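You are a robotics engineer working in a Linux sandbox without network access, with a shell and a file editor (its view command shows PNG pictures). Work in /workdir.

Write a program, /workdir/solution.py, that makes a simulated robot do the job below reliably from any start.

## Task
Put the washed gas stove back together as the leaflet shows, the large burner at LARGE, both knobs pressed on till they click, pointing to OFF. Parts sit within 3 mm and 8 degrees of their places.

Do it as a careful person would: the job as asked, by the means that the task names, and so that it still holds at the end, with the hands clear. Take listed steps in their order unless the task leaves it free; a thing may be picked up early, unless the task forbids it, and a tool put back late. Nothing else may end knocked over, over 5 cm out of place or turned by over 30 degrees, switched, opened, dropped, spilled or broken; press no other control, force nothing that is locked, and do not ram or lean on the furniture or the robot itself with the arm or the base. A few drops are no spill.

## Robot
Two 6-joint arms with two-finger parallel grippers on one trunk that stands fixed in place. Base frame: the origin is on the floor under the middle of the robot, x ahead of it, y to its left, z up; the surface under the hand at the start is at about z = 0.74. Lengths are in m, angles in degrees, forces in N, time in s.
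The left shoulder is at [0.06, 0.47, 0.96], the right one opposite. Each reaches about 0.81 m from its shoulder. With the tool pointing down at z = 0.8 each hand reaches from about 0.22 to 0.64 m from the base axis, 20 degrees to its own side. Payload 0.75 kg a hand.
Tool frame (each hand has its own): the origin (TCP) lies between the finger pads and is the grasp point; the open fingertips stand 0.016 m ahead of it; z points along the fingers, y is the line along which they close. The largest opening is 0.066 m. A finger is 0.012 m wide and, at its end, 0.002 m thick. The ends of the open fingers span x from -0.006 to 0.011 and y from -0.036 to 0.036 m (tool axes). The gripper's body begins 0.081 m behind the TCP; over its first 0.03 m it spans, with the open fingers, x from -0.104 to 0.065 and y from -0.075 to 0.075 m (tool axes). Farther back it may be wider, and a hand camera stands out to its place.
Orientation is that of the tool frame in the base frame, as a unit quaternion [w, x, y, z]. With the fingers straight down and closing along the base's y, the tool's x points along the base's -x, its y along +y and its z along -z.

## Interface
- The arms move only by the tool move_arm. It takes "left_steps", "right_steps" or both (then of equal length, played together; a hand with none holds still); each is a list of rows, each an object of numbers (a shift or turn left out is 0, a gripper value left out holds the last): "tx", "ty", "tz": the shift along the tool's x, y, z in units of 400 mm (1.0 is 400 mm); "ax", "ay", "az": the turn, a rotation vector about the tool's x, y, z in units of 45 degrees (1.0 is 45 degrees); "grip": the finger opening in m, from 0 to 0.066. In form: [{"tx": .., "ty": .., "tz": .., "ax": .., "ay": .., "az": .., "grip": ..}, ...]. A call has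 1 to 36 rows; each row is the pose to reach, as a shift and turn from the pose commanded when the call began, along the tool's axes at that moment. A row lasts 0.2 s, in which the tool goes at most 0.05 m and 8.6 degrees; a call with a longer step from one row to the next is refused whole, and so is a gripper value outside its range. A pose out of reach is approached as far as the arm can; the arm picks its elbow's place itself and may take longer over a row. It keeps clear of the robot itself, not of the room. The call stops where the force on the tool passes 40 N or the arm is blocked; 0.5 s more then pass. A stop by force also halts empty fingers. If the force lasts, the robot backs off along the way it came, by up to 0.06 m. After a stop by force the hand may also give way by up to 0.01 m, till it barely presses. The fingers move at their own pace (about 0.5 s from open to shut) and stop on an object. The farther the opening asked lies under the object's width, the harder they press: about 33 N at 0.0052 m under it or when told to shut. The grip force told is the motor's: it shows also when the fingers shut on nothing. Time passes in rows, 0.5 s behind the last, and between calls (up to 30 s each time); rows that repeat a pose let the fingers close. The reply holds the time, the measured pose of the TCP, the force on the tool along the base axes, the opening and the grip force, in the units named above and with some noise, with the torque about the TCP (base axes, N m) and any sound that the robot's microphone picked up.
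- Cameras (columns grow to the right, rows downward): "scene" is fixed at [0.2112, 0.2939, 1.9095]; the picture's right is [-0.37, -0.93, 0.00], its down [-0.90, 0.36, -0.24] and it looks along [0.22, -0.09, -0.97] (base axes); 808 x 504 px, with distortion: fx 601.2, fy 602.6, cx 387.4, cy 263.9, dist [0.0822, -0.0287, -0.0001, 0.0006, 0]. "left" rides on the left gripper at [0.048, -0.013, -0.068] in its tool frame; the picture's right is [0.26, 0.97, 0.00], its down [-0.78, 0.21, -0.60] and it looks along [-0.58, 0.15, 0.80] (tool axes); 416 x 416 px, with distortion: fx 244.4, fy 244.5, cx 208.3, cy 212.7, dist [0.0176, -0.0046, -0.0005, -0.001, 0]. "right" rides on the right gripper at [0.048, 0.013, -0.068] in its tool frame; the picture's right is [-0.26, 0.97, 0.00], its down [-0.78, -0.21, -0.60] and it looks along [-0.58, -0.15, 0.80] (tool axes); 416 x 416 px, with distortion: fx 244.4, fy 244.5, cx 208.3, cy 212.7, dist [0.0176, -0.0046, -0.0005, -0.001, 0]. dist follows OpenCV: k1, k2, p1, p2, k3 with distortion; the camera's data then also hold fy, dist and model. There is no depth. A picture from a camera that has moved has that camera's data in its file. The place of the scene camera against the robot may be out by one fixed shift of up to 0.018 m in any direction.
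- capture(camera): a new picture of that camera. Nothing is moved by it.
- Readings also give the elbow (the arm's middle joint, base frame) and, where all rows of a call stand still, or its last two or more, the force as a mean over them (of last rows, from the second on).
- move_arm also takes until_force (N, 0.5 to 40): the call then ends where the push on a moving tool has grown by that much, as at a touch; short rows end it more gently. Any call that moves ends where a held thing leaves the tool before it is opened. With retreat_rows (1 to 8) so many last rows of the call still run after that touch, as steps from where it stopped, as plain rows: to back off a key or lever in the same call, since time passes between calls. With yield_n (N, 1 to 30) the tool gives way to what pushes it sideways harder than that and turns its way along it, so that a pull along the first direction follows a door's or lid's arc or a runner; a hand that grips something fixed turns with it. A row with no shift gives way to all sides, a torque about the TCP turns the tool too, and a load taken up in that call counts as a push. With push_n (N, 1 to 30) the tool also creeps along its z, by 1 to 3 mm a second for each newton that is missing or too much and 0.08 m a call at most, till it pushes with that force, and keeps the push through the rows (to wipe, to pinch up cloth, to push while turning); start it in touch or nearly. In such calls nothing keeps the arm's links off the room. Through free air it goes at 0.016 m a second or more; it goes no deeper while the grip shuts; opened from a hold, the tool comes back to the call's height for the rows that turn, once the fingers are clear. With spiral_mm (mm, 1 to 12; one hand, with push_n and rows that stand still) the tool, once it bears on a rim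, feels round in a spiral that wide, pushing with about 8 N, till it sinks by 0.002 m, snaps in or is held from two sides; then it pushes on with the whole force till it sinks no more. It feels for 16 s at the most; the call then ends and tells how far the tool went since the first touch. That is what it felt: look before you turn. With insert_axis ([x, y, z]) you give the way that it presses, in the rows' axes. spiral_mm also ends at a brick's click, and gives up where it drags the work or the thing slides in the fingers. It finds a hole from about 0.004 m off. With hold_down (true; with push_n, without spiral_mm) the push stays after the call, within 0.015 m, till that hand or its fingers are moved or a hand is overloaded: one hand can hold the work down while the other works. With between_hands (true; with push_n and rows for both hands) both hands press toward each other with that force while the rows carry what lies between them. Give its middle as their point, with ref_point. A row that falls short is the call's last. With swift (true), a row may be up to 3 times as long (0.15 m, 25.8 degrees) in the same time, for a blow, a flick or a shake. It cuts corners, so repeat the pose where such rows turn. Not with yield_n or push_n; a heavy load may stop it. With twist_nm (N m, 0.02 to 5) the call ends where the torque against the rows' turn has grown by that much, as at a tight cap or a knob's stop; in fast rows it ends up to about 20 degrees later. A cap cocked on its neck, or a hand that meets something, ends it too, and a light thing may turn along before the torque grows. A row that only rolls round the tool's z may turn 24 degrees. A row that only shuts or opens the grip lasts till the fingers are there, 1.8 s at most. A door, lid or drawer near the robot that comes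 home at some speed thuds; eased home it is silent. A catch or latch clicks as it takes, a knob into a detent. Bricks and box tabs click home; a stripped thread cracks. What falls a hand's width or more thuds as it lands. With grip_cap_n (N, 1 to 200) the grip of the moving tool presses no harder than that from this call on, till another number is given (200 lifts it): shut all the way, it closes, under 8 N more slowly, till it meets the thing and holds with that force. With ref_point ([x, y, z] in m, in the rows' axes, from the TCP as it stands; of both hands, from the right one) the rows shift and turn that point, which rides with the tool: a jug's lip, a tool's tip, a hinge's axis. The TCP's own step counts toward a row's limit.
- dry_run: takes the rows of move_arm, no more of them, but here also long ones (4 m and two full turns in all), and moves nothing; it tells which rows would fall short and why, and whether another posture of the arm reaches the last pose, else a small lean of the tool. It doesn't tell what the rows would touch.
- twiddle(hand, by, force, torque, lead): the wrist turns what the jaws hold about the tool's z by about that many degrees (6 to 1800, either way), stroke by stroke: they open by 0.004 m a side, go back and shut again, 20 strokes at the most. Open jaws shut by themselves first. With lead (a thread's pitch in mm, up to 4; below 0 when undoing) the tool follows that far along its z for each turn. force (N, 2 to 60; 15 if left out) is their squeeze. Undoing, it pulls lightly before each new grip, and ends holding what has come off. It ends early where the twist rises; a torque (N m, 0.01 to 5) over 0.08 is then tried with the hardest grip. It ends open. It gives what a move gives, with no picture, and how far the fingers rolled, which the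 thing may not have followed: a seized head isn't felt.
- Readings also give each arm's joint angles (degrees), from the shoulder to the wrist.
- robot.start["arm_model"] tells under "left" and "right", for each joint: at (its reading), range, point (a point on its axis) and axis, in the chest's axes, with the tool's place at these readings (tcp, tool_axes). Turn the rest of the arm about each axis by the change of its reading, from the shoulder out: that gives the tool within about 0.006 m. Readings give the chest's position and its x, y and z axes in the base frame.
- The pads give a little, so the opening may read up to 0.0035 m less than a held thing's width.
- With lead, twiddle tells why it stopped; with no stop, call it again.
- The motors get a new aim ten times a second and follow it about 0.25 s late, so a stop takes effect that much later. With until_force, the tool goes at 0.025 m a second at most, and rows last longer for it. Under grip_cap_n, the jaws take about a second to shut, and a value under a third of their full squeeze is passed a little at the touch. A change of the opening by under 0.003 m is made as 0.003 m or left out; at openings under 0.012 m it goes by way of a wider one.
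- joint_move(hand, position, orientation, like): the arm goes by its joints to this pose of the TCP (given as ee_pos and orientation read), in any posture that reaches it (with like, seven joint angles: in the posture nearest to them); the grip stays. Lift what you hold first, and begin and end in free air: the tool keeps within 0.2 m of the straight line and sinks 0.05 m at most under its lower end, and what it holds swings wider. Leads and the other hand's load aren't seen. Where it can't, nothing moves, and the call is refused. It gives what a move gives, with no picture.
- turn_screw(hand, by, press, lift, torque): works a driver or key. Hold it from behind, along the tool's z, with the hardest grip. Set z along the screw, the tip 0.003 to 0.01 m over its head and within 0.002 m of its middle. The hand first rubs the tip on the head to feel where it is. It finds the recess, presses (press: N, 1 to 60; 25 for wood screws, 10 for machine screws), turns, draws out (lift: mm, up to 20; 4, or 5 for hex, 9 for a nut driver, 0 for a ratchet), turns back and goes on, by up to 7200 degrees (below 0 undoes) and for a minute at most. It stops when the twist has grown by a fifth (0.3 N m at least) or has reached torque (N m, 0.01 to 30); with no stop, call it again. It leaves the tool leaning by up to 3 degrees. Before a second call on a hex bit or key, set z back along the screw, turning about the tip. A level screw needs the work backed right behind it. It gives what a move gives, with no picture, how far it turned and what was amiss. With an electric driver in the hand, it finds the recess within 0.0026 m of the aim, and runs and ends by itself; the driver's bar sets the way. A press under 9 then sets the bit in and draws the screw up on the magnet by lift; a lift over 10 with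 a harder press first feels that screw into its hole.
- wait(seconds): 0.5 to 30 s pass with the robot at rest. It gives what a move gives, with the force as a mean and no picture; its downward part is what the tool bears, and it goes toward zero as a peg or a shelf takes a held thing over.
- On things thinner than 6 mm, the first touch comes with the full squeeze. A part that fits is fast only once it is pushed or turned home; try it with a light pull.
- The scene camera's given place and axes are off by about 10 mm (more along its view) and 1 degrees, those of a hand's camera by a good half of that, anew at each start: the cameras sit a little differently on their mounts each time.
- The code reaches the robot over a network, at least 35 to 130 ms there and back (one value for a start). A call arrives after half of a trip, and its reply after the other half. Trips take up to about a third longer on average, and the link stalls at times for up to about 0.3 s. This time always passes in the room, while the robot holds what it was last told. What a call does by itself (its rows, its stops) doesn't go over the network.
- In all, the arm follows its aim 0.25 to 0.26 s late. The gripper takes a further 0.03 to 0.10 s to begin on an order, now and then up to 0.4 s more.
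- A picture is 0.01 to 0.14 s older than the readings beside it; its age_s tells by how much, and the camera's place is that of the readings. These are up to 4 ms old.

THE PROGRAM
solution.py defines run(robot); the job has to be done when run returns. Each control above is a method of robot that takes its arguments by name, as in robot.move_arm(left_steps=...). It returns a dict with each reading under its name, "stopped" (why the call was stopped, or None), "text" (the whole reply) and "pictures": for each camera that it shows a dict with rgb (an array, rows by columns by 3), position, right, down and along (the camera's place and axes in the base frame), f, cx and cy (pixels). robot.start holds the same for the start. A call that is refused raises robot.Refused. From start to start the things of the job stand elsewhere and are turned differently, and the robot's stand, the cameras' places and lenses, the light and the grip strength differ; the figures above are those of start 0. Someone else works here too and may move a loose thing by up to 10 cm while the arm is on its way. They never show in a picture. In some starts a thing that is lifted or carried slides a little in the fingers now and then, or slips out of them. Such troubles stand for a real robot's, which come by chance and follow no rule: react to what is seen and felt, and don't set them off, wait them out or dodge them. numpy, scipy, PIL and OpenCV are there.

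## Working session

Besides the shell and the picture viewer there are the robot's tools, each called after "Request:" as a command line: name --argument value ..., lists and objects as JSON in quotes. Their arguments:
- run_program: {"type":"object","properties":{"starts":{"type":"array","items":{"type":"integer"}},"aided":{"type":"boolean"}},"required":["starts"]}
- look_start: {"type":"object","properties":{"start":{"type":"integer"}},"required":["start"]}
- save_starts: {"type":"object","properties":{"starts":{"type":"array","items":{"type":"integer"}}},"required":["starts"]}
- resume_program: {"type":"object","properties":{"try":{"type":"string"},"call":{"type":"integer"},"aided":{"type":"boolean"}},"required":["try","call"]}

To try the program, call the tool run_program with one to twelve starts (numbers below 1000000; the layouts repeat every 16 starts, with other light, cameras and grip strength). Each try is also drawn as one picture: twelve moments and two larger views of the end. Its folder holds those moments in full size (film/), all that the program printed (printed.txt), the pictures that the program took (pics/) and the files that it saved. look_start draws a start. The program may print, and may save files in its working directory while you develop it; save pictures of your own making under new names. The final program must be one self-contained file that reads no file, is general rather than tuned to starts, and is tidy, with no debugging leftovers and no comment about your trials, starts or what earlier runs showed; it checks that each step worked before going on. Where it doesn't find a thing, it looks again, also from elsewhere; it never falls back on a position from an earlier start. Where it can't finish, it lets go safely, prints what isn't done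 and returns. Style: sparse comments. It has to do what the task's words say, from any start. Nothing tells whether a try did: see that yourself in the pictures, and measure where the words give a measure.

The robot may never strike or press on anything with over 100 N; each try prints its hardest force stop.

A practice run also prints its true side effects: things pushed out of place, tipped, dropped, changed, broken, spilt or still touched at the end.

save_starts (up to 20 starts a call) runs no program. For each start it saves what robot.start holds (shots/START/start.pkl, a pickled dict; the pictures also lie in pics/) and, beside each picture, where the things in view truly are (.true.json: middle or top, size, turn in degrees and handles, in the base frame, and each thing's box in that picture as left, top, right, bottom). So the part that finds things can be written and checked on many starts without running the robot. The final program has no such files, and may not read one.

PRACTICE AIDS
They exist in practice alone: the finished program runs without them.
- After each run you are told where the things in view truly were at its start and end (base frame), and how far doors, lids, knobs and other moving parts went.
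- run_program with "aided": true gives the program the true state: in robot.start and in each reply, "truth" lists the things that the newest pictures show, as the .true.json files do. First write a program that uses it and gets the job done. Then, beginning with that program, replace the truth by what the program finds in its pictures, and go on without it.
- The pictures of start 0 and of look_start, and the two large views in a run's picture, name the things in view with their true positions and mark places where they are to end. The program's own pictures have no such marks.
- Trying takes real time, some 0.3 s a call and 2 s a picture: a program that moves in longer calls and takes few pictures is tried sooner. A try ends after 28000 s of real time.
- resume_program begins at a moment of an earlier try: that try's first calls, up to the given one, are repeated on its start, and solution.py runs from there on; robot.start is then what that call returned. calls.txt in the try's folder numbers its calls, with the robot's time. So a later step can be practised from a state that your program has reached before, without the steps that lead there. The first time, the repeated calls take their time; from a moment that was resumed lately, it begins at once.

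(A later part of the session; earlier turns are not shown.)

```bash
cd /workdir; ls; ls runs | tail -40; wc -l src/*.py dev/*
```

```text
__pycache__
dev
pics
runs
shots
solution.py
src
start0
tmp
007_start0
008_start7
009_start8
017_start100
017_start101
017_start102
017_start103
017_start104
017_start105
017_start106
017_start107
017_start96
017_start97
017_start98
017_start99
018_start101
018_start107
019_start109
019_start115
019_start116
019_start118
020_start125
020_start130
020_start131
020_start134
020_start138
020_start142
021_start144
021_start147
021_start149
021_start151
021_start152
021_start153
021_start156
021_start159
022_start161
022_start164
022_start168
022_start171
   283 src/a_geom.py
   308 src/b_vision.py
   263 src/c_arm.py
   158 src/d_plan.py
   493 src/e_job.py
    56 dev/base0.py
    88 dev/base1.py
     7 dev/build.sh
    59 dev/dims.py
    18 dev/geo.py
    12 dev/mont.py
    19 dev/off.py
    24 dev/sagfit.py
    29 dev/score.py
     8 dev/show.py
    14 dev/slips.py
   147 dev/tail.py
   209 dev/vis1.py
  2195 total
```

```bash
cd /workdir; cat src/a_geom.py src/b_vision.py
```

```text
"""Puts a two-burner gas stove back together in the order of its leaflet.

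Every part is found and followed by fitting the outline of a simple solid model to
the pictures. The arms calibrate themselves on the stove first; each part is then
steered onto its seat by the hand camera and checked after it has been let go.
"""
from collections import namedtuple

import cv2
import numpy as np
from scipy.optimize import least_squares
from scipy.spatial.transform import Rotation

MM = 1e-3
DEG = np.pi / 180
BOARD_Z = 0.746
DECK = 0.0553
UP = np.array([0, 0, 1.0])


class Miss(Exception):
    """A step did not work and has to be tried afresh."""


# ---------------------------------------------------------------- poses

def rx(a):
    c, s = np.cos(a * DEG), np.sin(a * DEG)
    return np.array([[1, 0, 0], [0, c, -s], [0, s, c]])


def ry(a):
    c, s = np.cos(a * DEG), np.sin(a * DEG)
    return np.array([[c, 0, s], [0, 1, 0], [-s, 0, c]])


def rz(a):
    c, s = np.cos(a * DEG), np.sin(a * DEG)
    return np.array([[c, -s, 0], [s, c, 0], [0, 0, 1]])


def rotvec(R):
    return Rotation.from_matrix(R).as_rotvec()


def pose(R=None, p=(0, 0, 0)):
    T = np.eye(4)
    if R is not None:
        T[:3, :3] = R
    T[:3, 3] = p
    return T


def shift(x=0.0, y=0.0, z=0.0):
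    return pose(None, (x, y, z))


def inv(T):
    return pose(T[:3, :3].T, -T[:3, :3].T @ T[:3, 3])


def apply(T, X):
    return np.asarray(X, float) @ T[:3, :3].T + T[:3, 3]


def nudge(x):
    return pose(cv2.Rodrigues(np.asarray(x[3:6], float))[0], x[:3])


def twist(T):
    return np.r_[T[:3, 3], rotvec(T[:3, :3])]


def between(A, B, f):
    turn = cv2.Rodrigues(rotvec(A[:3, :3].T @ B[:3, :3]) * f)[0]
    return pose(A[:3, :3] @ turn, A[:3, 3] + f * (B[:3, 3] - A[:3, 3]))


def yaw_of(T):
    return np.arctan2(T[1, 0] - T[0, 1], T[0, 0] + T[1, 1]) / DEG


def lean_of(T):
    return np.arccos(np.clip(T[2, 2], -1, 1)) / DEG


def level(T):
    return pose(rz(yaw_of(T)), T[:3, 3])


def wrap(a, period=360):
    return (a + period / 2) % period - period / 2


def pointing(azimuth, tilt):
    """Tool axes for fingers that lean `tilt` degrees from straight down toward `azimuth`."""
    return rz(azimuth) @ ry(-tilt) @ np.diag([-1.0, 1.0, -1.0])


def spread(*sigmas):
    """Prior of a pose from three shifts in mm and three turns in degrees."""
    return np.array(sigmas, float) * [MM, MM, MM, DEG, DEG, DEG]


def grid(*axes):
    return np.stack(np.meshgrid(*axes), -1).reshape(-1, len(axes))


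# ---------------------------------------------------------------- solids (given in mm)

# How each material looks: brightness, red against blue, red against green.
ANY, BLACK, BRASS, STEEL, ALU, BOARD, BLUE, RED, WHITE, GLOSS = range(10)
LOOK = np.array([[1.15, 0.15, 0.1], [0.3, 0.12, 0.1], [0.9, 0.85, 0.4], [1.2, 0.28, 0.2],
                 [1.15, 0.2, 0.12], [1.15, -0.08, -0.1], [0.85, -0.65, -0.35],
                 [0.4, 0.6, 0.9], [1.6, 0.15, 0.1], [0.7, 0.25, 0.15]])


class Tube:
    def __init__(self, material, r, z0, z1, bore=0.0, at=(0, 0)):
        self.material = material
        self.r, self.z0, self.z1, self.bore = r * MM, z0 * MM, z1 * MM, bore * MM
        self.centre = np.array([*at, 0.0]) * MM
        n = int(np.clip(4.5 * r, 32, 220))
        a = np.arange(n) * 2 * np.pi / n
        out, along = np.c_[np.cos(a), np.sin(a), 0 * a], np.c_[-np.sin(a), np.cos(a), 0 * a]
        self.flat = bool(z1 - z0 < 0.3)
        rims = [(r, z) for r in (self.r, self.bore) if r for z in (self.z0, self.z1)[self.flat:]]
        self.points = np.vstack([out * r + [0, 0, z] for r, z in rims]) + self.centre
        self.steps = np.vstack([along * r * 2 * np.pi / n for r, _ in rims])

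    def hit(self, eye, d):
        o = eye - self.centre
        a = d[:, 0] ** 2 + d[:, 1] ** 2 + 1e-12
        b, c = (o[0] * d[:, 0] + o[1] * d[:, 1]) / a, (o[0] ** 2 + o[1] ** 2) / a
        dz = np.where(np.abs(d[:, 2]) < 1e-9, 1e-9, d[:, 2])
        ta, tb = (self.z0 - o[2]) / dz, (self.z1 - o[2]) / dz
        half = np.sqrt(np.maximum(b * b - c + self.r ** 2 / a, 0))
        t0, t1 = np.maximum(np.minimum(ta, tb), -b - half), np.minimum(np.maximum(ta, tb), -b + half)
        if self.bore:
            half = np.sqrt(np.maximum(b * b - c + self.bore ** 2 / a, 0))
            t0 = np.where(np.abs(t0 + b) < half, half - b, t0)
        return np.where((t0 < t1) & (t0 > 0), t0, np.inf)

    def edges(self, eye):
        o = eye - self.centre
        far = np.hypot(o[0], o[1])
        if self.flat or far < self.r * 1.05:
            return self.points, self.steps
        n = max(2, int((self.z1 - self.z0) / (1.2 * MM)))
        z = np.tile(self.z0 + (np.arange(n) + 0.5) / n * (self.z1 - self.z0), 2)
        a = np.repeat(np.arctan2(o[1], o[0]) + np.array([-1, 1]) * np.arccos(self.r / far), n)
        sides = np.c_[self.r * np.cos(a), self.r * np.sin(a), z] + self.centre
        up = np.tile([0, 0, (self.z1 - self.z0) / n], (2 * n, 1))
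        return np.vstack([self.points, sides]), np.vstack([self.steps, up])


class GlossyWall(Tube):
    """A wall that mirrors the ground at grazing angles, so that its foot shows only from the side."""

    def edges(self, eye):
        foot = slice(len(self.points) // 4)
        P, steps = self.points[foot], self.steps[foot]
        facing = ((eye - P)[:, :2] * P[:, :2]).sum(1) > 0.3 * self.r * np.linalg.norm(eye - P, axis=1)
        return P[facing], steps[facing]


class Box:
    """A box, or a frustum where `top` gives other x and y bounds for its upper face.

    A backdrop is seen a little farther away than it is, so that it never hides what stands on it.
    """

    def __init__(self, material, lo, hi, marks, yaw=0, top=None, backdrop=False):
        self.material, self.recess = material, 0.025 * backdrop
        x0, y0, x1, y1 = top or (lo[0], lo[1], hi[0], hi[1])
        V = [(x, y, lo[2]) for y in (lo[1], hi[1]) for x in (lo[0], hi[0])]
        V = np.array(V + [(x, y, hi[2]) for y in (y0, y1) for x in (x0, x1)]) @ rz(yaw).T * MM
        a, b, c = V[np.array([(0, 2, 4), (1, 3, 5), (0, 1, 4), (2, 3, 6), (0, 1, 2), (4, 5, 6)]).T]
        N = np.cross(b - a, c - a)
        self.normals = N * (np.sign((N * (a - V.mean(0))).sum(1)) / np.linalg.norm(N, axis=1))[:, None]
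        self.offsets = (self.normals * a).sum(1)
        runs = [(V[i], (V[i | bit] - V[i]) / n, k) for bit, n in zip((1, 2, 4), marks)
                for i in range(8) if not i & bit for k in range(n)]
        self.points = np.array([v + (k + 0.5) * e for v, e, k in runs]).reshape(-1, 3)
        self.steps = np.array([e for _, e, _ in runs]).reshape(-1, 3)

    def hit(self, eye, d):
        k = d @ self.normals.T
        t = (self.offsets - self.normals @ eye) / np.where(np.abs(k) < 1e-9, 1e-9, k)
        t0, t1 = np.where(k <= -1e-9, t, -np.inf).max(1), np.where(k > -1e-9, t, np.inf).min(1)
        return np.where((t0 < t1) & (t0 > 0), t0 + self.recess, np.inf)

    def edges(self, eye):
        return self.points, self.steps


def finger_model(opening):
    w, body = opening / MM / 2, []
    for s in (1, -1):
        for z0, z1, marks in ((-30, 16, (8, 0, 40)), (-62, -30, (0, 0, 0))):
            ends = []
            for z in (z0, z1):
                f = (16 - z) / 46
                y = sorted((s * (w + 0.1 + 4.35 * f), s * (w + 1.85 + 19.6 * f)))
                ends.append((-2.2 - 16 * f, y[0], 7.8 + 9.4 * f, y[1]))
            body.append(Box(BLACK, (*ends[0][:2], z0), (*ends[0][2:], z1), marks, top=ends[1]))
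    return body


# The stove's frame: origin in the middle of its deck, x toward its back, y to its left.
JET_X, SPINDLE_X, BURNER_Y, DOT_Y = 28.5, -87.1, 100.0, 168.0
HALF_DEPTH, HALF_WIDTH = 115.4, 200.9
LEAFLET_X = 134.0
TABLE = [Box(BOARD, (-298, -438, -62), (362, 438, -DECK / MM), (0, 0, 0), backdrop=True),
         Box(WHITE, (LEAFLET_X, -205, -56), (LEAFLET_X + 2, 205, 210), (0, 0, 0), top=(345, -205, 347, 205))]


def stove_model(large):
    x, y = HALF_DEPTH, HALF_WIDTH
    body = [Box(STEEL, (-x, -y, -5.8), (x, y, 0), (40, 70, 0), backdrop=True),
            Box(RED, (3 - x, 3 - y, -45), (x - 3, y - 3, -5.8), (0, 0, 0), backdrop=True)]
    for s in (1, -1):
        body += [Tube(BRASS, 13.65, 0, 15.6, at=(JET_X, s * BURNER_Y)),
                 Tube(BRASS, 12.45, 15.6, 16.85, at=(JET_X, s * BURNER_Y)),
                 Tube(BLACK, 10.85, 0, 2.9, at=(SPINDLE_X, s * BURNER_Y)),
                 Tube(STEEL, 3.85, 2.9, 15.5, at=(SPINDLE_X, s * BURNER_Y)),
                 Tube(BLUE, 7.95 if s == large else 5.95, 0, 0.1, at=(SPINDLE_X, s * DOT_Y))]
    return body


class Kind:
    """A sort of part, in mm.

    period: turn in degrees after which it looks the same (0: round); grips: place of the
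    fingertips, azimuth and sideways lean of the hand in the part's frame; width: thickness
    between the pads; seat: height of its foot over the deck when fitted; entry: how far over
    that it meets what guides it.
    """

    def __init__(self, name, body, radius, height, period, grips, width, seat, entry):
        self.name, self.body, self.period = name, body, period
        self.radius, self.height, self.width = radius * MM, height * MM, width * MM
        self.grips = [(np.array(p) * MM, azimuth, lean) for p, azimuth, lean in grips]
        self.seat, self.entry = seat * MM, entry * MM
        self.material = body[0].material
        self.opening = min(0.066, self.width + 0.018)


def base_kind(size, r):
    body = [Tube(ALU, 19.6, 0, 17.4), Tube(ALU, r, 17.4, 23.9), Tube(ALU, 9.2, 23.9, 29.55, 5.85),
            Tube(BLACK, 5.85, 29.35, 29.45)]
    return Kind(size + " burner base", body, r, 29.6, 0, [((0, 0, 13.5), 0, 0)], 2 * r, 2.4, 14.3)


def ring_kind(size, r):
    body = [Tube(BRASS, r, 0, 12.8, 11.1)]
    return Kind(size + " flame ring", body, r, 12.8, 0, [((0, 0, 3), 0, 0)], 2 * r, 26.4, 5.7)


def cap_kind(size, r):
    body = [Tube(BLACK, r, 6.7, 12.9), Tube(BLACK, 9, 0, 6.7)]
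    return Kind(size + " burner cap", body, r, 15.5, 0, [((0, 0, 5), 0, 0)], 2 * r, 32.7, 6.5)


# A pan hangs a little askew in the pinch on its rim; the hand leans so that it stays level.
PAN = Kind("drip pan", [GlossyWall(BLACK, 59.7, 3.2, 10.8, 56.7), Tube(GLOSS, 59.7, 10.8, 10.81, 56.7),
                        Tube(BLACK, 56.7, 0, 1.8, 15.25), Tube(GLOSS, 56.7, 1.8, 1.81, 15.25)], 59.7, 11.6, 0,
           [((0, 58.2, 1.5), 0, -6.5), ((0, -58.2, 1.5), 0, 6.5)], 2.5, 0, 16.7)
SUPPORT = Kind("pan support", [Tube(BLACK, 69.1, 0, 7.2, 61.3)]
               + [Box(BLACK, (62.4, -3.7, 7.2), (68.4, 3.7, 46), (0, 0, 14), a) for a in range(0, 360, 90)]
               + [Box(BLACK, (34.7, -3.7, 46), (68.4, 3.7, 59.3), (14, 3, 6), a) for a in range(0, 360, 90)],
               69, 61, 90, [((-43, 0, 46), 0, 0)], 7.5, 0, 11.6)
KNOB = Kind("knob", [Tube(BLACK, 18.6, 0, 5.9), Box(BLACK, (-16.9, -6.95, 5.9), (16.9, 6.95, 24.6), (20, 8, 10)),
                     Box(WHITE, (2.8, -1.7, 24.6), (16.7, 1.7, 24.8), (12, 3, 0))],
            18.6, 24.8, 360, [((0, 0, 10), 0, 0), ((0, 0, 10), 180, 0)], 14, 2.2, 13.3)
BASES = base_kind("large", 28.1), base_kind("small", 21.05)
RINGS = ring_kind("large", 27.2), ring_kind("small", 20)
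CAPS = cap_kind("large", 29.1), cap_kind("small", 22)
# The leaflet's steps, each as (part for the large burner, part for the small one).
STEPS = [(PAN, PAN), BASES, RINGS, CAPS, (SUPPORT, SUPPORT), (KNOB, KNOB)]
KINDS = [PAN, *BASES, *RINGS, *CAPS, SUPPORT, KNOB]


# ---------------------------------------------------------------- fitting outlines
# A scene is a list of (body, pose in the camera's frame).

class Picture:
    def __init__(self, data):
        self.rgb = np.asarray(data["rgb"])
        self.size = np.array(self.rgb.shape[1::-1])
        U, _, V = np.linalg.svd(np.stack([data["right"], data["down"], data["along"]], 1))
        self.T = pose(U @ V, data["position"])
        self.K = np.array([[data["f"], 0, data["cx"]], [0, data.get("fy", data["f"]), data["cy"]], [0, 0, 1.0]])
        self.dist = np.array(data.get("dist", np.zeros(5)), float)
        r, g, b = cv2.split(cv2.GaussianBlur(self.rgb.astype(np.float32), (0, 0), 0.7))
        total = r + g + b
        self.look = np.dstack([total / 300, 2 * (r - b) / (total + 40), 3 * (r - g) / (total + 40)])

    def pixels(self, X):
        z = np.maximum(X[..., 2], 1e-3)
        x, y = np.clip(X[..., 0] / z, -1.3, 1.3), np.clip(X[..., 1] / z, -1.3, 1.3)
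        k1, k2, p1, p2, k3 = self.dist
        r2 = x * x + y * y
        g = 1 + r2 * (k1 + r2 * (k2 + r2 * k3))
        u, v = x * g + 2 * p1 * x * y + p2 * (r2 + 2 * x * x), y * g + p1 * (r2 + 2 * y * y) + 2 * p2 * x * y
        return np.stack([self.K[0, 0] * u + self.K[0, 2], self.K[1, 1] * v + self.K[1, 2]], -1)

    def rays(self, uv):
        xy = cv2.undistortPoints(np.asarray(uv, float).reshape(-1, 1, 2), self.K, self.dist).reshape(-1, 2)
        return np.c_[xy, np.ones(len(xy))]

    def within(self, uv, border=4):
        return ((uv > border) & (uv < self.size - 1 - border)).all(-1)


def sample(image, uv):
    return cv2.remap(image, uv.astype(np.float32), None, cv2.INTER_LINEAR, borderMode=cv2.BORDER_REPLICATE)


def cast(scene, rays):
    depth, material = np.full(len(rays), np.inf), np.full(len(rays), ANY)
    for body, T in scene:
        eye, d = inv(T)[:3, 3], rays @ T[:3, :3]
        for solid in body:
            t = solid.hit(eye, d)
            nearer = t < depth
            depth[nearer], material[nearer] = t[nearer], solid.material
    return depth, material


def strength(change, jump):
    """How well a change of look answers an expected one. Gloss can reverse a change of brightness."""
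    answer = (change * jump).sum(-1)
    return np.maximum(answer, (jump[..., 0] != 0) * (0.5 * np.linalg.norm(change, axis=-1) - 0.01))


class Outline:
    """The edge points of one body that should show, with the change of look across each."""

    def __init__(self, pic, scene, index):
        body, T = scene[index]
        eye = inv(T)[:3, 3]
        P, steps = map(np.vstack, zip(*(solid.edges(eye) for solid in body)))
        X = apply(T, P)
        uv = pic.pixels(X)
        along = (pic.pixels(apply(T, P + 0.01 * steps)) - uv) * 100
        length = np.linalg.norm(along, axis=1) + 1e-9
        normal, jump = np.c_[-along[:, 1], along[:, 0]] / length[:, None], np.zeros_like(P)
        k = np.flatnonzero((X[:, 2] > 0.02) & pic.within(uv))
        if len(k):
            rays = np.vstack([X[k] / X[k, 2:], pic.rays(uv[k] + 0.25 * normal[k]), pic.rays(uv[k] - 0.25 * normal[k])])
            depth, material = (a.reshape(3, -1) for a in cast(scene, rays))
            jump[k] = LOOK[material[1]] - LOOK[material[2]] + [1e-6, 0, 0]
            jump[k[np.isin(material[1:], (RED, BLUE)).any(0)], 0] = 0
            k = k[(depth[0] > X[k, 2] - 0.6 * MM) & (np.linalg.norm(jump[k], axis=1) > 0.25)]
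        self.index, self.P, self.uv, self.normal = index, P[k], uv[k], normal[k]
        self.jump = jump[k] / (jump[k] ** 2).sum(1)[:, None]
        self.span = np.minimum(length[k] / 2.5, 1)

    def seek(self, pic, reach):
        """Finds the best edge within `reach` pixels across each point."""
        s = np.arange(-reach - 1, reach + 1.01, 0.5)
        line = self.uv[:, None] + s[None, :, None] * self.normal[:, None]
        side = self.normal[:, None, ::-1] * [1, -1]
        profile = sum(sample(pic.look, line + a * side) for a in (-1, 0, 1)) / 3
        g, s = strength(profile[:, 2:] - profile[:, :-2], self.jump[:, None]), s[1:-1]
        peaks = g[:, 1:-1] * ((g[:, 1:-1] >= g[:, 2:]) & (g[:, 1:-1] > g[:, :-2]))
        rows, j = np.arange(len(g)), np.argmax(np.tanh(peaks / 0.22) * np.exp(-0.7 * (s[1:-1] / reach) ** 2), 1)
        a, b, c = g[rows, j], g[rows, j + 1], g[rows, j + 2]
        offset = s[j + 1] + 0.25 * np.clip((a - c) / np.minimum(a - 2 * b + c, -1e-6), -1, 1)
        self.found = self.uv + offset[:, None] * self.normal
        self.weight = np.clip(peaks[rows, j] / 0.15 - 0.25, 0, 1) * self.span

    def misfit(self, pic, scene):
        return ((pic.pixels(apply(scene[self.index][1], self.P)) - self.found) * self.normal).sum(1)


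def turns_about(axis, angles, centre=(0, 0, 0)):
    return [shift(*centre) @ nudge(np.r_[0, 0, 0, np.multiply(axis, a * DEG)]) @ inv(shift(*centre)) for a in angles]


def scan(pic, scene, index, shifts, turns=(np.eye(4),), blur=1.5):
    """Tries a body at all shifts and turns, given in its own frame; gives the best move."""
    soft = cv2.GaussianBlur(pic.look, (0, 0), blur)
    gx, gy = (cv2.Sobel(soft, -1, *k, scale=0.3 * blur) for k in ((1, 0), (0, 1)))
    body, T = scene[index]
    best, move = -1.0, np.eye(4)
    for turn in turns:
        o = Outline(pic, scene[:index] + [(body, T @ turn)] + scene[index + 1:], index)
        if len(o.P) < 8:
            continue
        k = slice(None, None, 1 + len(o.P) // 250)
        uv = pic.pixels(apply(T, apply(turn, o.P[k])[None] + shifts[:, None]))
        change = sample(gx, uv) * o.normal[k, :1] + sample(gy, uv) * o.normal[k, 1:]
        g = np.tanh(strength(change, o.jump[k]) / 0.3) * pic.within(uv, 1)
        score = g @ o.span[k] / (o.span[k].sum() + 5)
        if score.max() > best:
            best, move = score.max(), shift(*shifts[score.argmax()]) @ turn
    return move


class Fit:
    """Robust fit of the parameters x of build(x), a scene whose first `count` bodies are measured.

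    sigma: the prior's spread for each parameter, or a square root of its covariance;
    match[i]: share of body i's outline that lies on an edge; seen[i]: length of that outline.
    """

    def __init__(self, pic, build, sigma, count=1, reaches=(6, 4, 3, 2), start=None):
        unit, root = np.eye(len(sigma)), sigma if sigma.ndim == 2 else np.diag(sigma)
        u, H = np.zeros(len(sigma)) if start is None else np.linalg.pinv(root) @ start, unit
        for reach in reaches:
            self.match, self.seen = np.zeros(count), np.zeros(count)
            scene = build(root @ u)
            outlines = [o for o in (Outline(pic, scene, i) for i in range(count)) if len(o.P)]
            if not outlines:
                break
            for o in outlines:
                o.seek(pic, reach)

            def misfit(u):
                scene = build(root @ u)
                return np.concatenate([o.misfit(pic, scene) for o in outlines])

            r, weight = misfit(u), np.concatenate([o.weight / (1 + o.weight.sum() / 100) for o in outlines])
            J = np.stack([(misfit(u + 1e-3 * e) - r) * 1e3 for e in unit], 1)
            step = np.zeros(len(u))
            for scale in np.geomspace(reach, max(0.6, reach / 5), 6):
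                w = weight / (1 + ((r + J @ step) / scale) ** 2) ** 2 / 1.2 ** 2
                H = J.T @ (J * w[:, None]) + unit
                step = -np.linalg.solve(H, J.T @ (w * r) + u)
            u = u + step
            scene = build(root @ u)
            for o in outlines:
                self.seen[o.index] = o.span.sum()
                self.match[o.index] = o.weight @ (np.abs(o.misfit(pic, scene)) < 1) / (o.span.sum() + 3)
        self.x, self.cov = root @ u, root @ np.linalg.inv(H) @ root.T
        self.scene = build(self.x)


def fit_body(pic, body, T, others, sigma, reaches=(6, 4, 3, 2)):
    """Refines the pose T (camera frame) of one body among others that stay."""
    fit = Fit(pic, lambda x: [(body, T @ nudge(x))] + others, sigma, 1, reaches)
    return fit.scene[0][1], fit


def blue_spots(pic, count=10):
    """Small spots that are bluer than all round them, as (pixel, amount of blue), strongest first."""
    warm = cv2.GaussianBlur(pic.look[..., 1], (0, 0), 0.8)
    around = [cv2.warpAffine(cv2.GaussianBlur(warm, (0, 0), 1.2), np.c_[np.eye(2), 7 * rz(a)[:2, 0]], warm.shape[::-1],
                             borderMode=cv2.BORDER_REPLICATE) for a in range(0, 360, 45)]
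    score = (np.sort(around, 0)[1] - warm) * (pic.look[..., 0] > 0.3)
    spots = []
    while len(spots) < count and score.max() > 0.15:
        v, u = np.unravel_index(score.argmax(), score.shape)
        patch = cv2.getRectSubPix(warm, (13, 13), (float(u), float(v)))
        blue = np.maximum(np.median([a[v, u] for a in around]) - patch - 0.05, 0)
        spots.append((np.array([u, v]) + blue.ravel() @ grid(np.arange(-6, 7), np.arange(-6, 7)) / blue.sum(), blue.sum()))
        cv2.circle(score, (int(u), int(v)), 8, 0, -1)
    return spots


def find_stove(pic, camera, others):
    """Finds the two blue dots of the deck; the bigger one marks LARGE. Gives (match, pose, side)."""
    dots = []
    for uv, area in blue_spots(pic):
        ray = camera[:3, :3] @ pic.rays(uv)[0]
        depth = (BOARD_Z + DECK - camera[2, 3]) / ray[2]
        dots.append((camera[:3, 3] + ray * depth, area * depth ** 2 / -ray[2]))
    best = 0.0, None, 1
    for left, left_area in dots:
        for right, right_area in dots:
            d = left - right
            if abs(np.linalg.norm(d) - 2 * DOT_Y * MM) < 0.04:
                large = 1 if left_area > right_area else -1
                T = pose(rz(np.arctan2(-d[0], d[1]) / DEG), (left + right) / 2) @ shift(-SPINDLE_X * MM)
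                T, fit = fit_body(pic, stove_model(large), inv(camera) @ T, others + [(TABLE, inv(camera) @ T)],
                                  spread(10, 10, 15, 1.5, 1.5, 2), (8, 6, 4, 3, 2))
                best = max(best, (fit.match[0], camera @ T, large), key=lambda b: b[0])
    return best


def fit_stove(pic, body, T, others, across):
    """Searches `across` mm round the stove's pose T (camera frame) and fits it there."""
    steps = np.arange(-across, across + 1, 3) * MM
    scene = [(body, T), (TABLE, T)] + others
    T = T @ scan(pic, scene, 0, grid(steps, steps, [0]), turns_about(UP, np.arange(-6, 7, 2)), 3.0)
    return Fit(pic, lambda x: [(body, T @ nudge(x)), (TABLE, T @ nudge(x))] + others,
               spread(20, 20, 20, 4, 4, 4), 1, (14, 10, 6, 4, 3, 2))


class TopView:
    """A picture laid flat on a level plane, with what each spot looks like."""
    CELL = 2 * MM

    def __init__(self, pic, camera, z, others):
        self.xs, self.ys = np.arange(0.16, 1.0, self.CELL), np.arange(-0.7, 0.9, self.CELL)
        X = apply(inv(camera), np.stack(np.broadcast_arrays(self.xs[:, None], self.ys[None], z), -1))
        uv = pic.pixels(X)
        shown = (X[..., 2] > 0.03) & pic.within(uv, 2)
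        coarse = grid(np.arange(0, pic.size[0], 4.0), np.arange(0, pic.size[1], 4.0))
        hidden = np.isfinite(cast(others, pic.rays(coarse))[0]).reshape(-1, len(np.arange(0, pic.size[0], 4)))
        shown &= sample(cv2.dilate(hidden.astype(np.float32), np.ones((3, 3))), uv / 4) < 0.5
        bright, warm, _ = cv2.split(sample(pic.look, uv))
        bluish = shown & (warm < 0.06) & (bright > 0.6)
        light, tint = (np.median(bright[bluish]), np.median(warm[bluish])) if bluish.sum() > 500 else (1.15, -0.08)
        black = np.clip((0.62 - bright / light) / 0.15, 0, 1)
        brass = np.clip((warm - tint - 0.55) / 0.2, 0, 1) * (bright > 0.35 * light)
        alu = np.clip((warm - tint - 0.07) / 0.08, 0, 1) * (1 - black) * (1 - brass)
        self.maps = {m: (v * shown).astype(np.float32) for m, v in ((BLACK, black), (BRASS, brass), (ALU, alu))}
        self.board = (shown * np.clip(1 - black - brass - alu, 0, 1)).astype(np.float32)

    def mean_over(self, image, inner, outer):
        n = int(outer / self.CELL) + 1
        r = np.hypot(*np.mgrid[-n:n + 1, -n:n + 1]) * self.CELL
        ring = ((r >= inner) & (r <= outer)).astype(np.float32)
        return cv2.filter2D(image, -1, ring / ring.sum(), borderType=cv2.BORDER_CONSTANT)

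    def candidates(self, kind, count=5):
        """Spots where a disc or ring of the part's colour and size lies, best first."""
        own, r = self.maps[kind.material], kind.radius
        inner = {SUPPORT: 0.061, PAN: 0.02}.get(kind, 0.012 if kind in RINGS else 0)
        score = self.mean_over(own, inner, r - MM) - self.mean_over(own, r + 3 * MM, r + 9 * MM)
        if kind is SUPPORT:
            score -= self.mean_over(own, 0.02, 0.055)
        score *= np.clip(0.4 + self.mean_over(self.board, r + 3 * MM, r + 15 * MM), 0, 1)
        spots = []
        while len(spots) < count and score.max() > 0.2:
            i, j = np.unravel_index(score.argmax(), score.shape)
            spots.append((score[i, j], self.xs[i], self.ys[j]))
            cv2.circle(score, (int(j), int(i)), int(r / self.CELL), 0, -1)
        return spots


def home_in(pic, kind, T, others, across, sigma, heights=(0,), turns=None):
    """Searches `across` mm round a part's pose T (camera frame), at each height, and keeps the best fit."""
    if turns is None:
        turns = turns_about(UP, np.arange(0, kind.period or 1, 7.5 if kind is SUPPORT else 15))
    far = T[2, 3] > 0.5
    cell = max(1.5, 1.25 * T[2, 3] / pic.K[0, 0] / MM)
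    steps = np.arange(-across, across + 0.1, cell)
    sigma = sigma * [1, 1, 1, 1, 1, 1 if kind.period else 0]
    fits = []
    for height in heights:
        move = scan(pic, [(kind.body, T)] + others, 0, grid(steps, steps, [height]) * MM, turns, 1.0 if far else 1.5)
        fits.append(fit_body(pic, kind.body, T @ move, others, sigma, (3, 2, 2) if far else (6, 4, 3, 2)))
    return max(fits, key=lambda f: f[1].match[0] - ((inv(T) @ f[0])[2, 3] / 0.02) ** 2)


def home_in_askew(pic, kind, T, others, across):
    """Like home_in, for a part that may lean on something."""
    leans = [np.eye(4)] + [turn for a in range(0, 360, 60) for turn in turns_about(rz(a)[0], [14])]
    yaws = turns_about(UP, np.arange(0, kind.period or 1, 15 if kind is SUPPORT else 30))
    return home_in(pic, kind, T @ shift(z=4 * MM), others, across, spread(5, 5, 4, 6, 6, 12), (-4, 4),
                   [lean @ yaw for lean in leans for yaw in yaws])


def upright(kind, T):
    """The level pose of a part that has its middle where it is in T."""
    middle = UP * kind.height / 2
    return pose(rz(yaw_of(T)), apply(T, middle) - middle)


def jet_shows(pic, jet):
    """Tells whether the brass side of the jet (camera frame) is in view, as it is once a pan is down."""
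    eye = inv(jet)[:3, 3]
    a, z = grid(np.arctan2(eye[1], eye[0]) + np.linspace(-0.7, 0.7, 7), np.arange(5, 13, 1.5)).T
    uv = pic.pixels(apply(jet, np.c_[13.65 * np.cos(a), 13.65 * np.sin(a), z] * MM))
    r, g, b = np.median(sample(pic.rgb.astype(np.float32), uv[None])[0], 0)
    return (r - b) / (r + g + b + 3) > 0.37


def find_parts(pic, camera, others, backdrop, kinds):
    """What looks like parts that stand on the board, as (score, kind, pose)."""
    view, found = TopView(pic, camera, BOARD_Z + 0.014, others + [(TABLE[1:], backdrop[1])]), []
    for kind in kinds:
        for score, x, y in view.candidates(kind):
            T, fit = home_in(pic, kind, inv(camera) @ shift(x, y, BOARD_Z), others + [backdrop], 9,
                             spread(5, 5, 2, 0.3, 0.3, 8))
            if fit.match[0] > 0.25 and fit.seen[0] > 10 and fit.match[0] + score > 0.9:
                found.append((fit.match[0] + score, kind, level(camera @ T)))
    return found


def distinct(found):
    """Keeps the best of finds that overlap, best first."""
    kept = []
    for score, kind, T in sorted(found, key=lambda f: -f[0]):
        if all(np.linalg.norm((T - U)[:2, 3]) > 0.75 * (kind.radius + k.radius) for _, k, U in kept):
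            kept.append((score, kind, T))
    return kept
```

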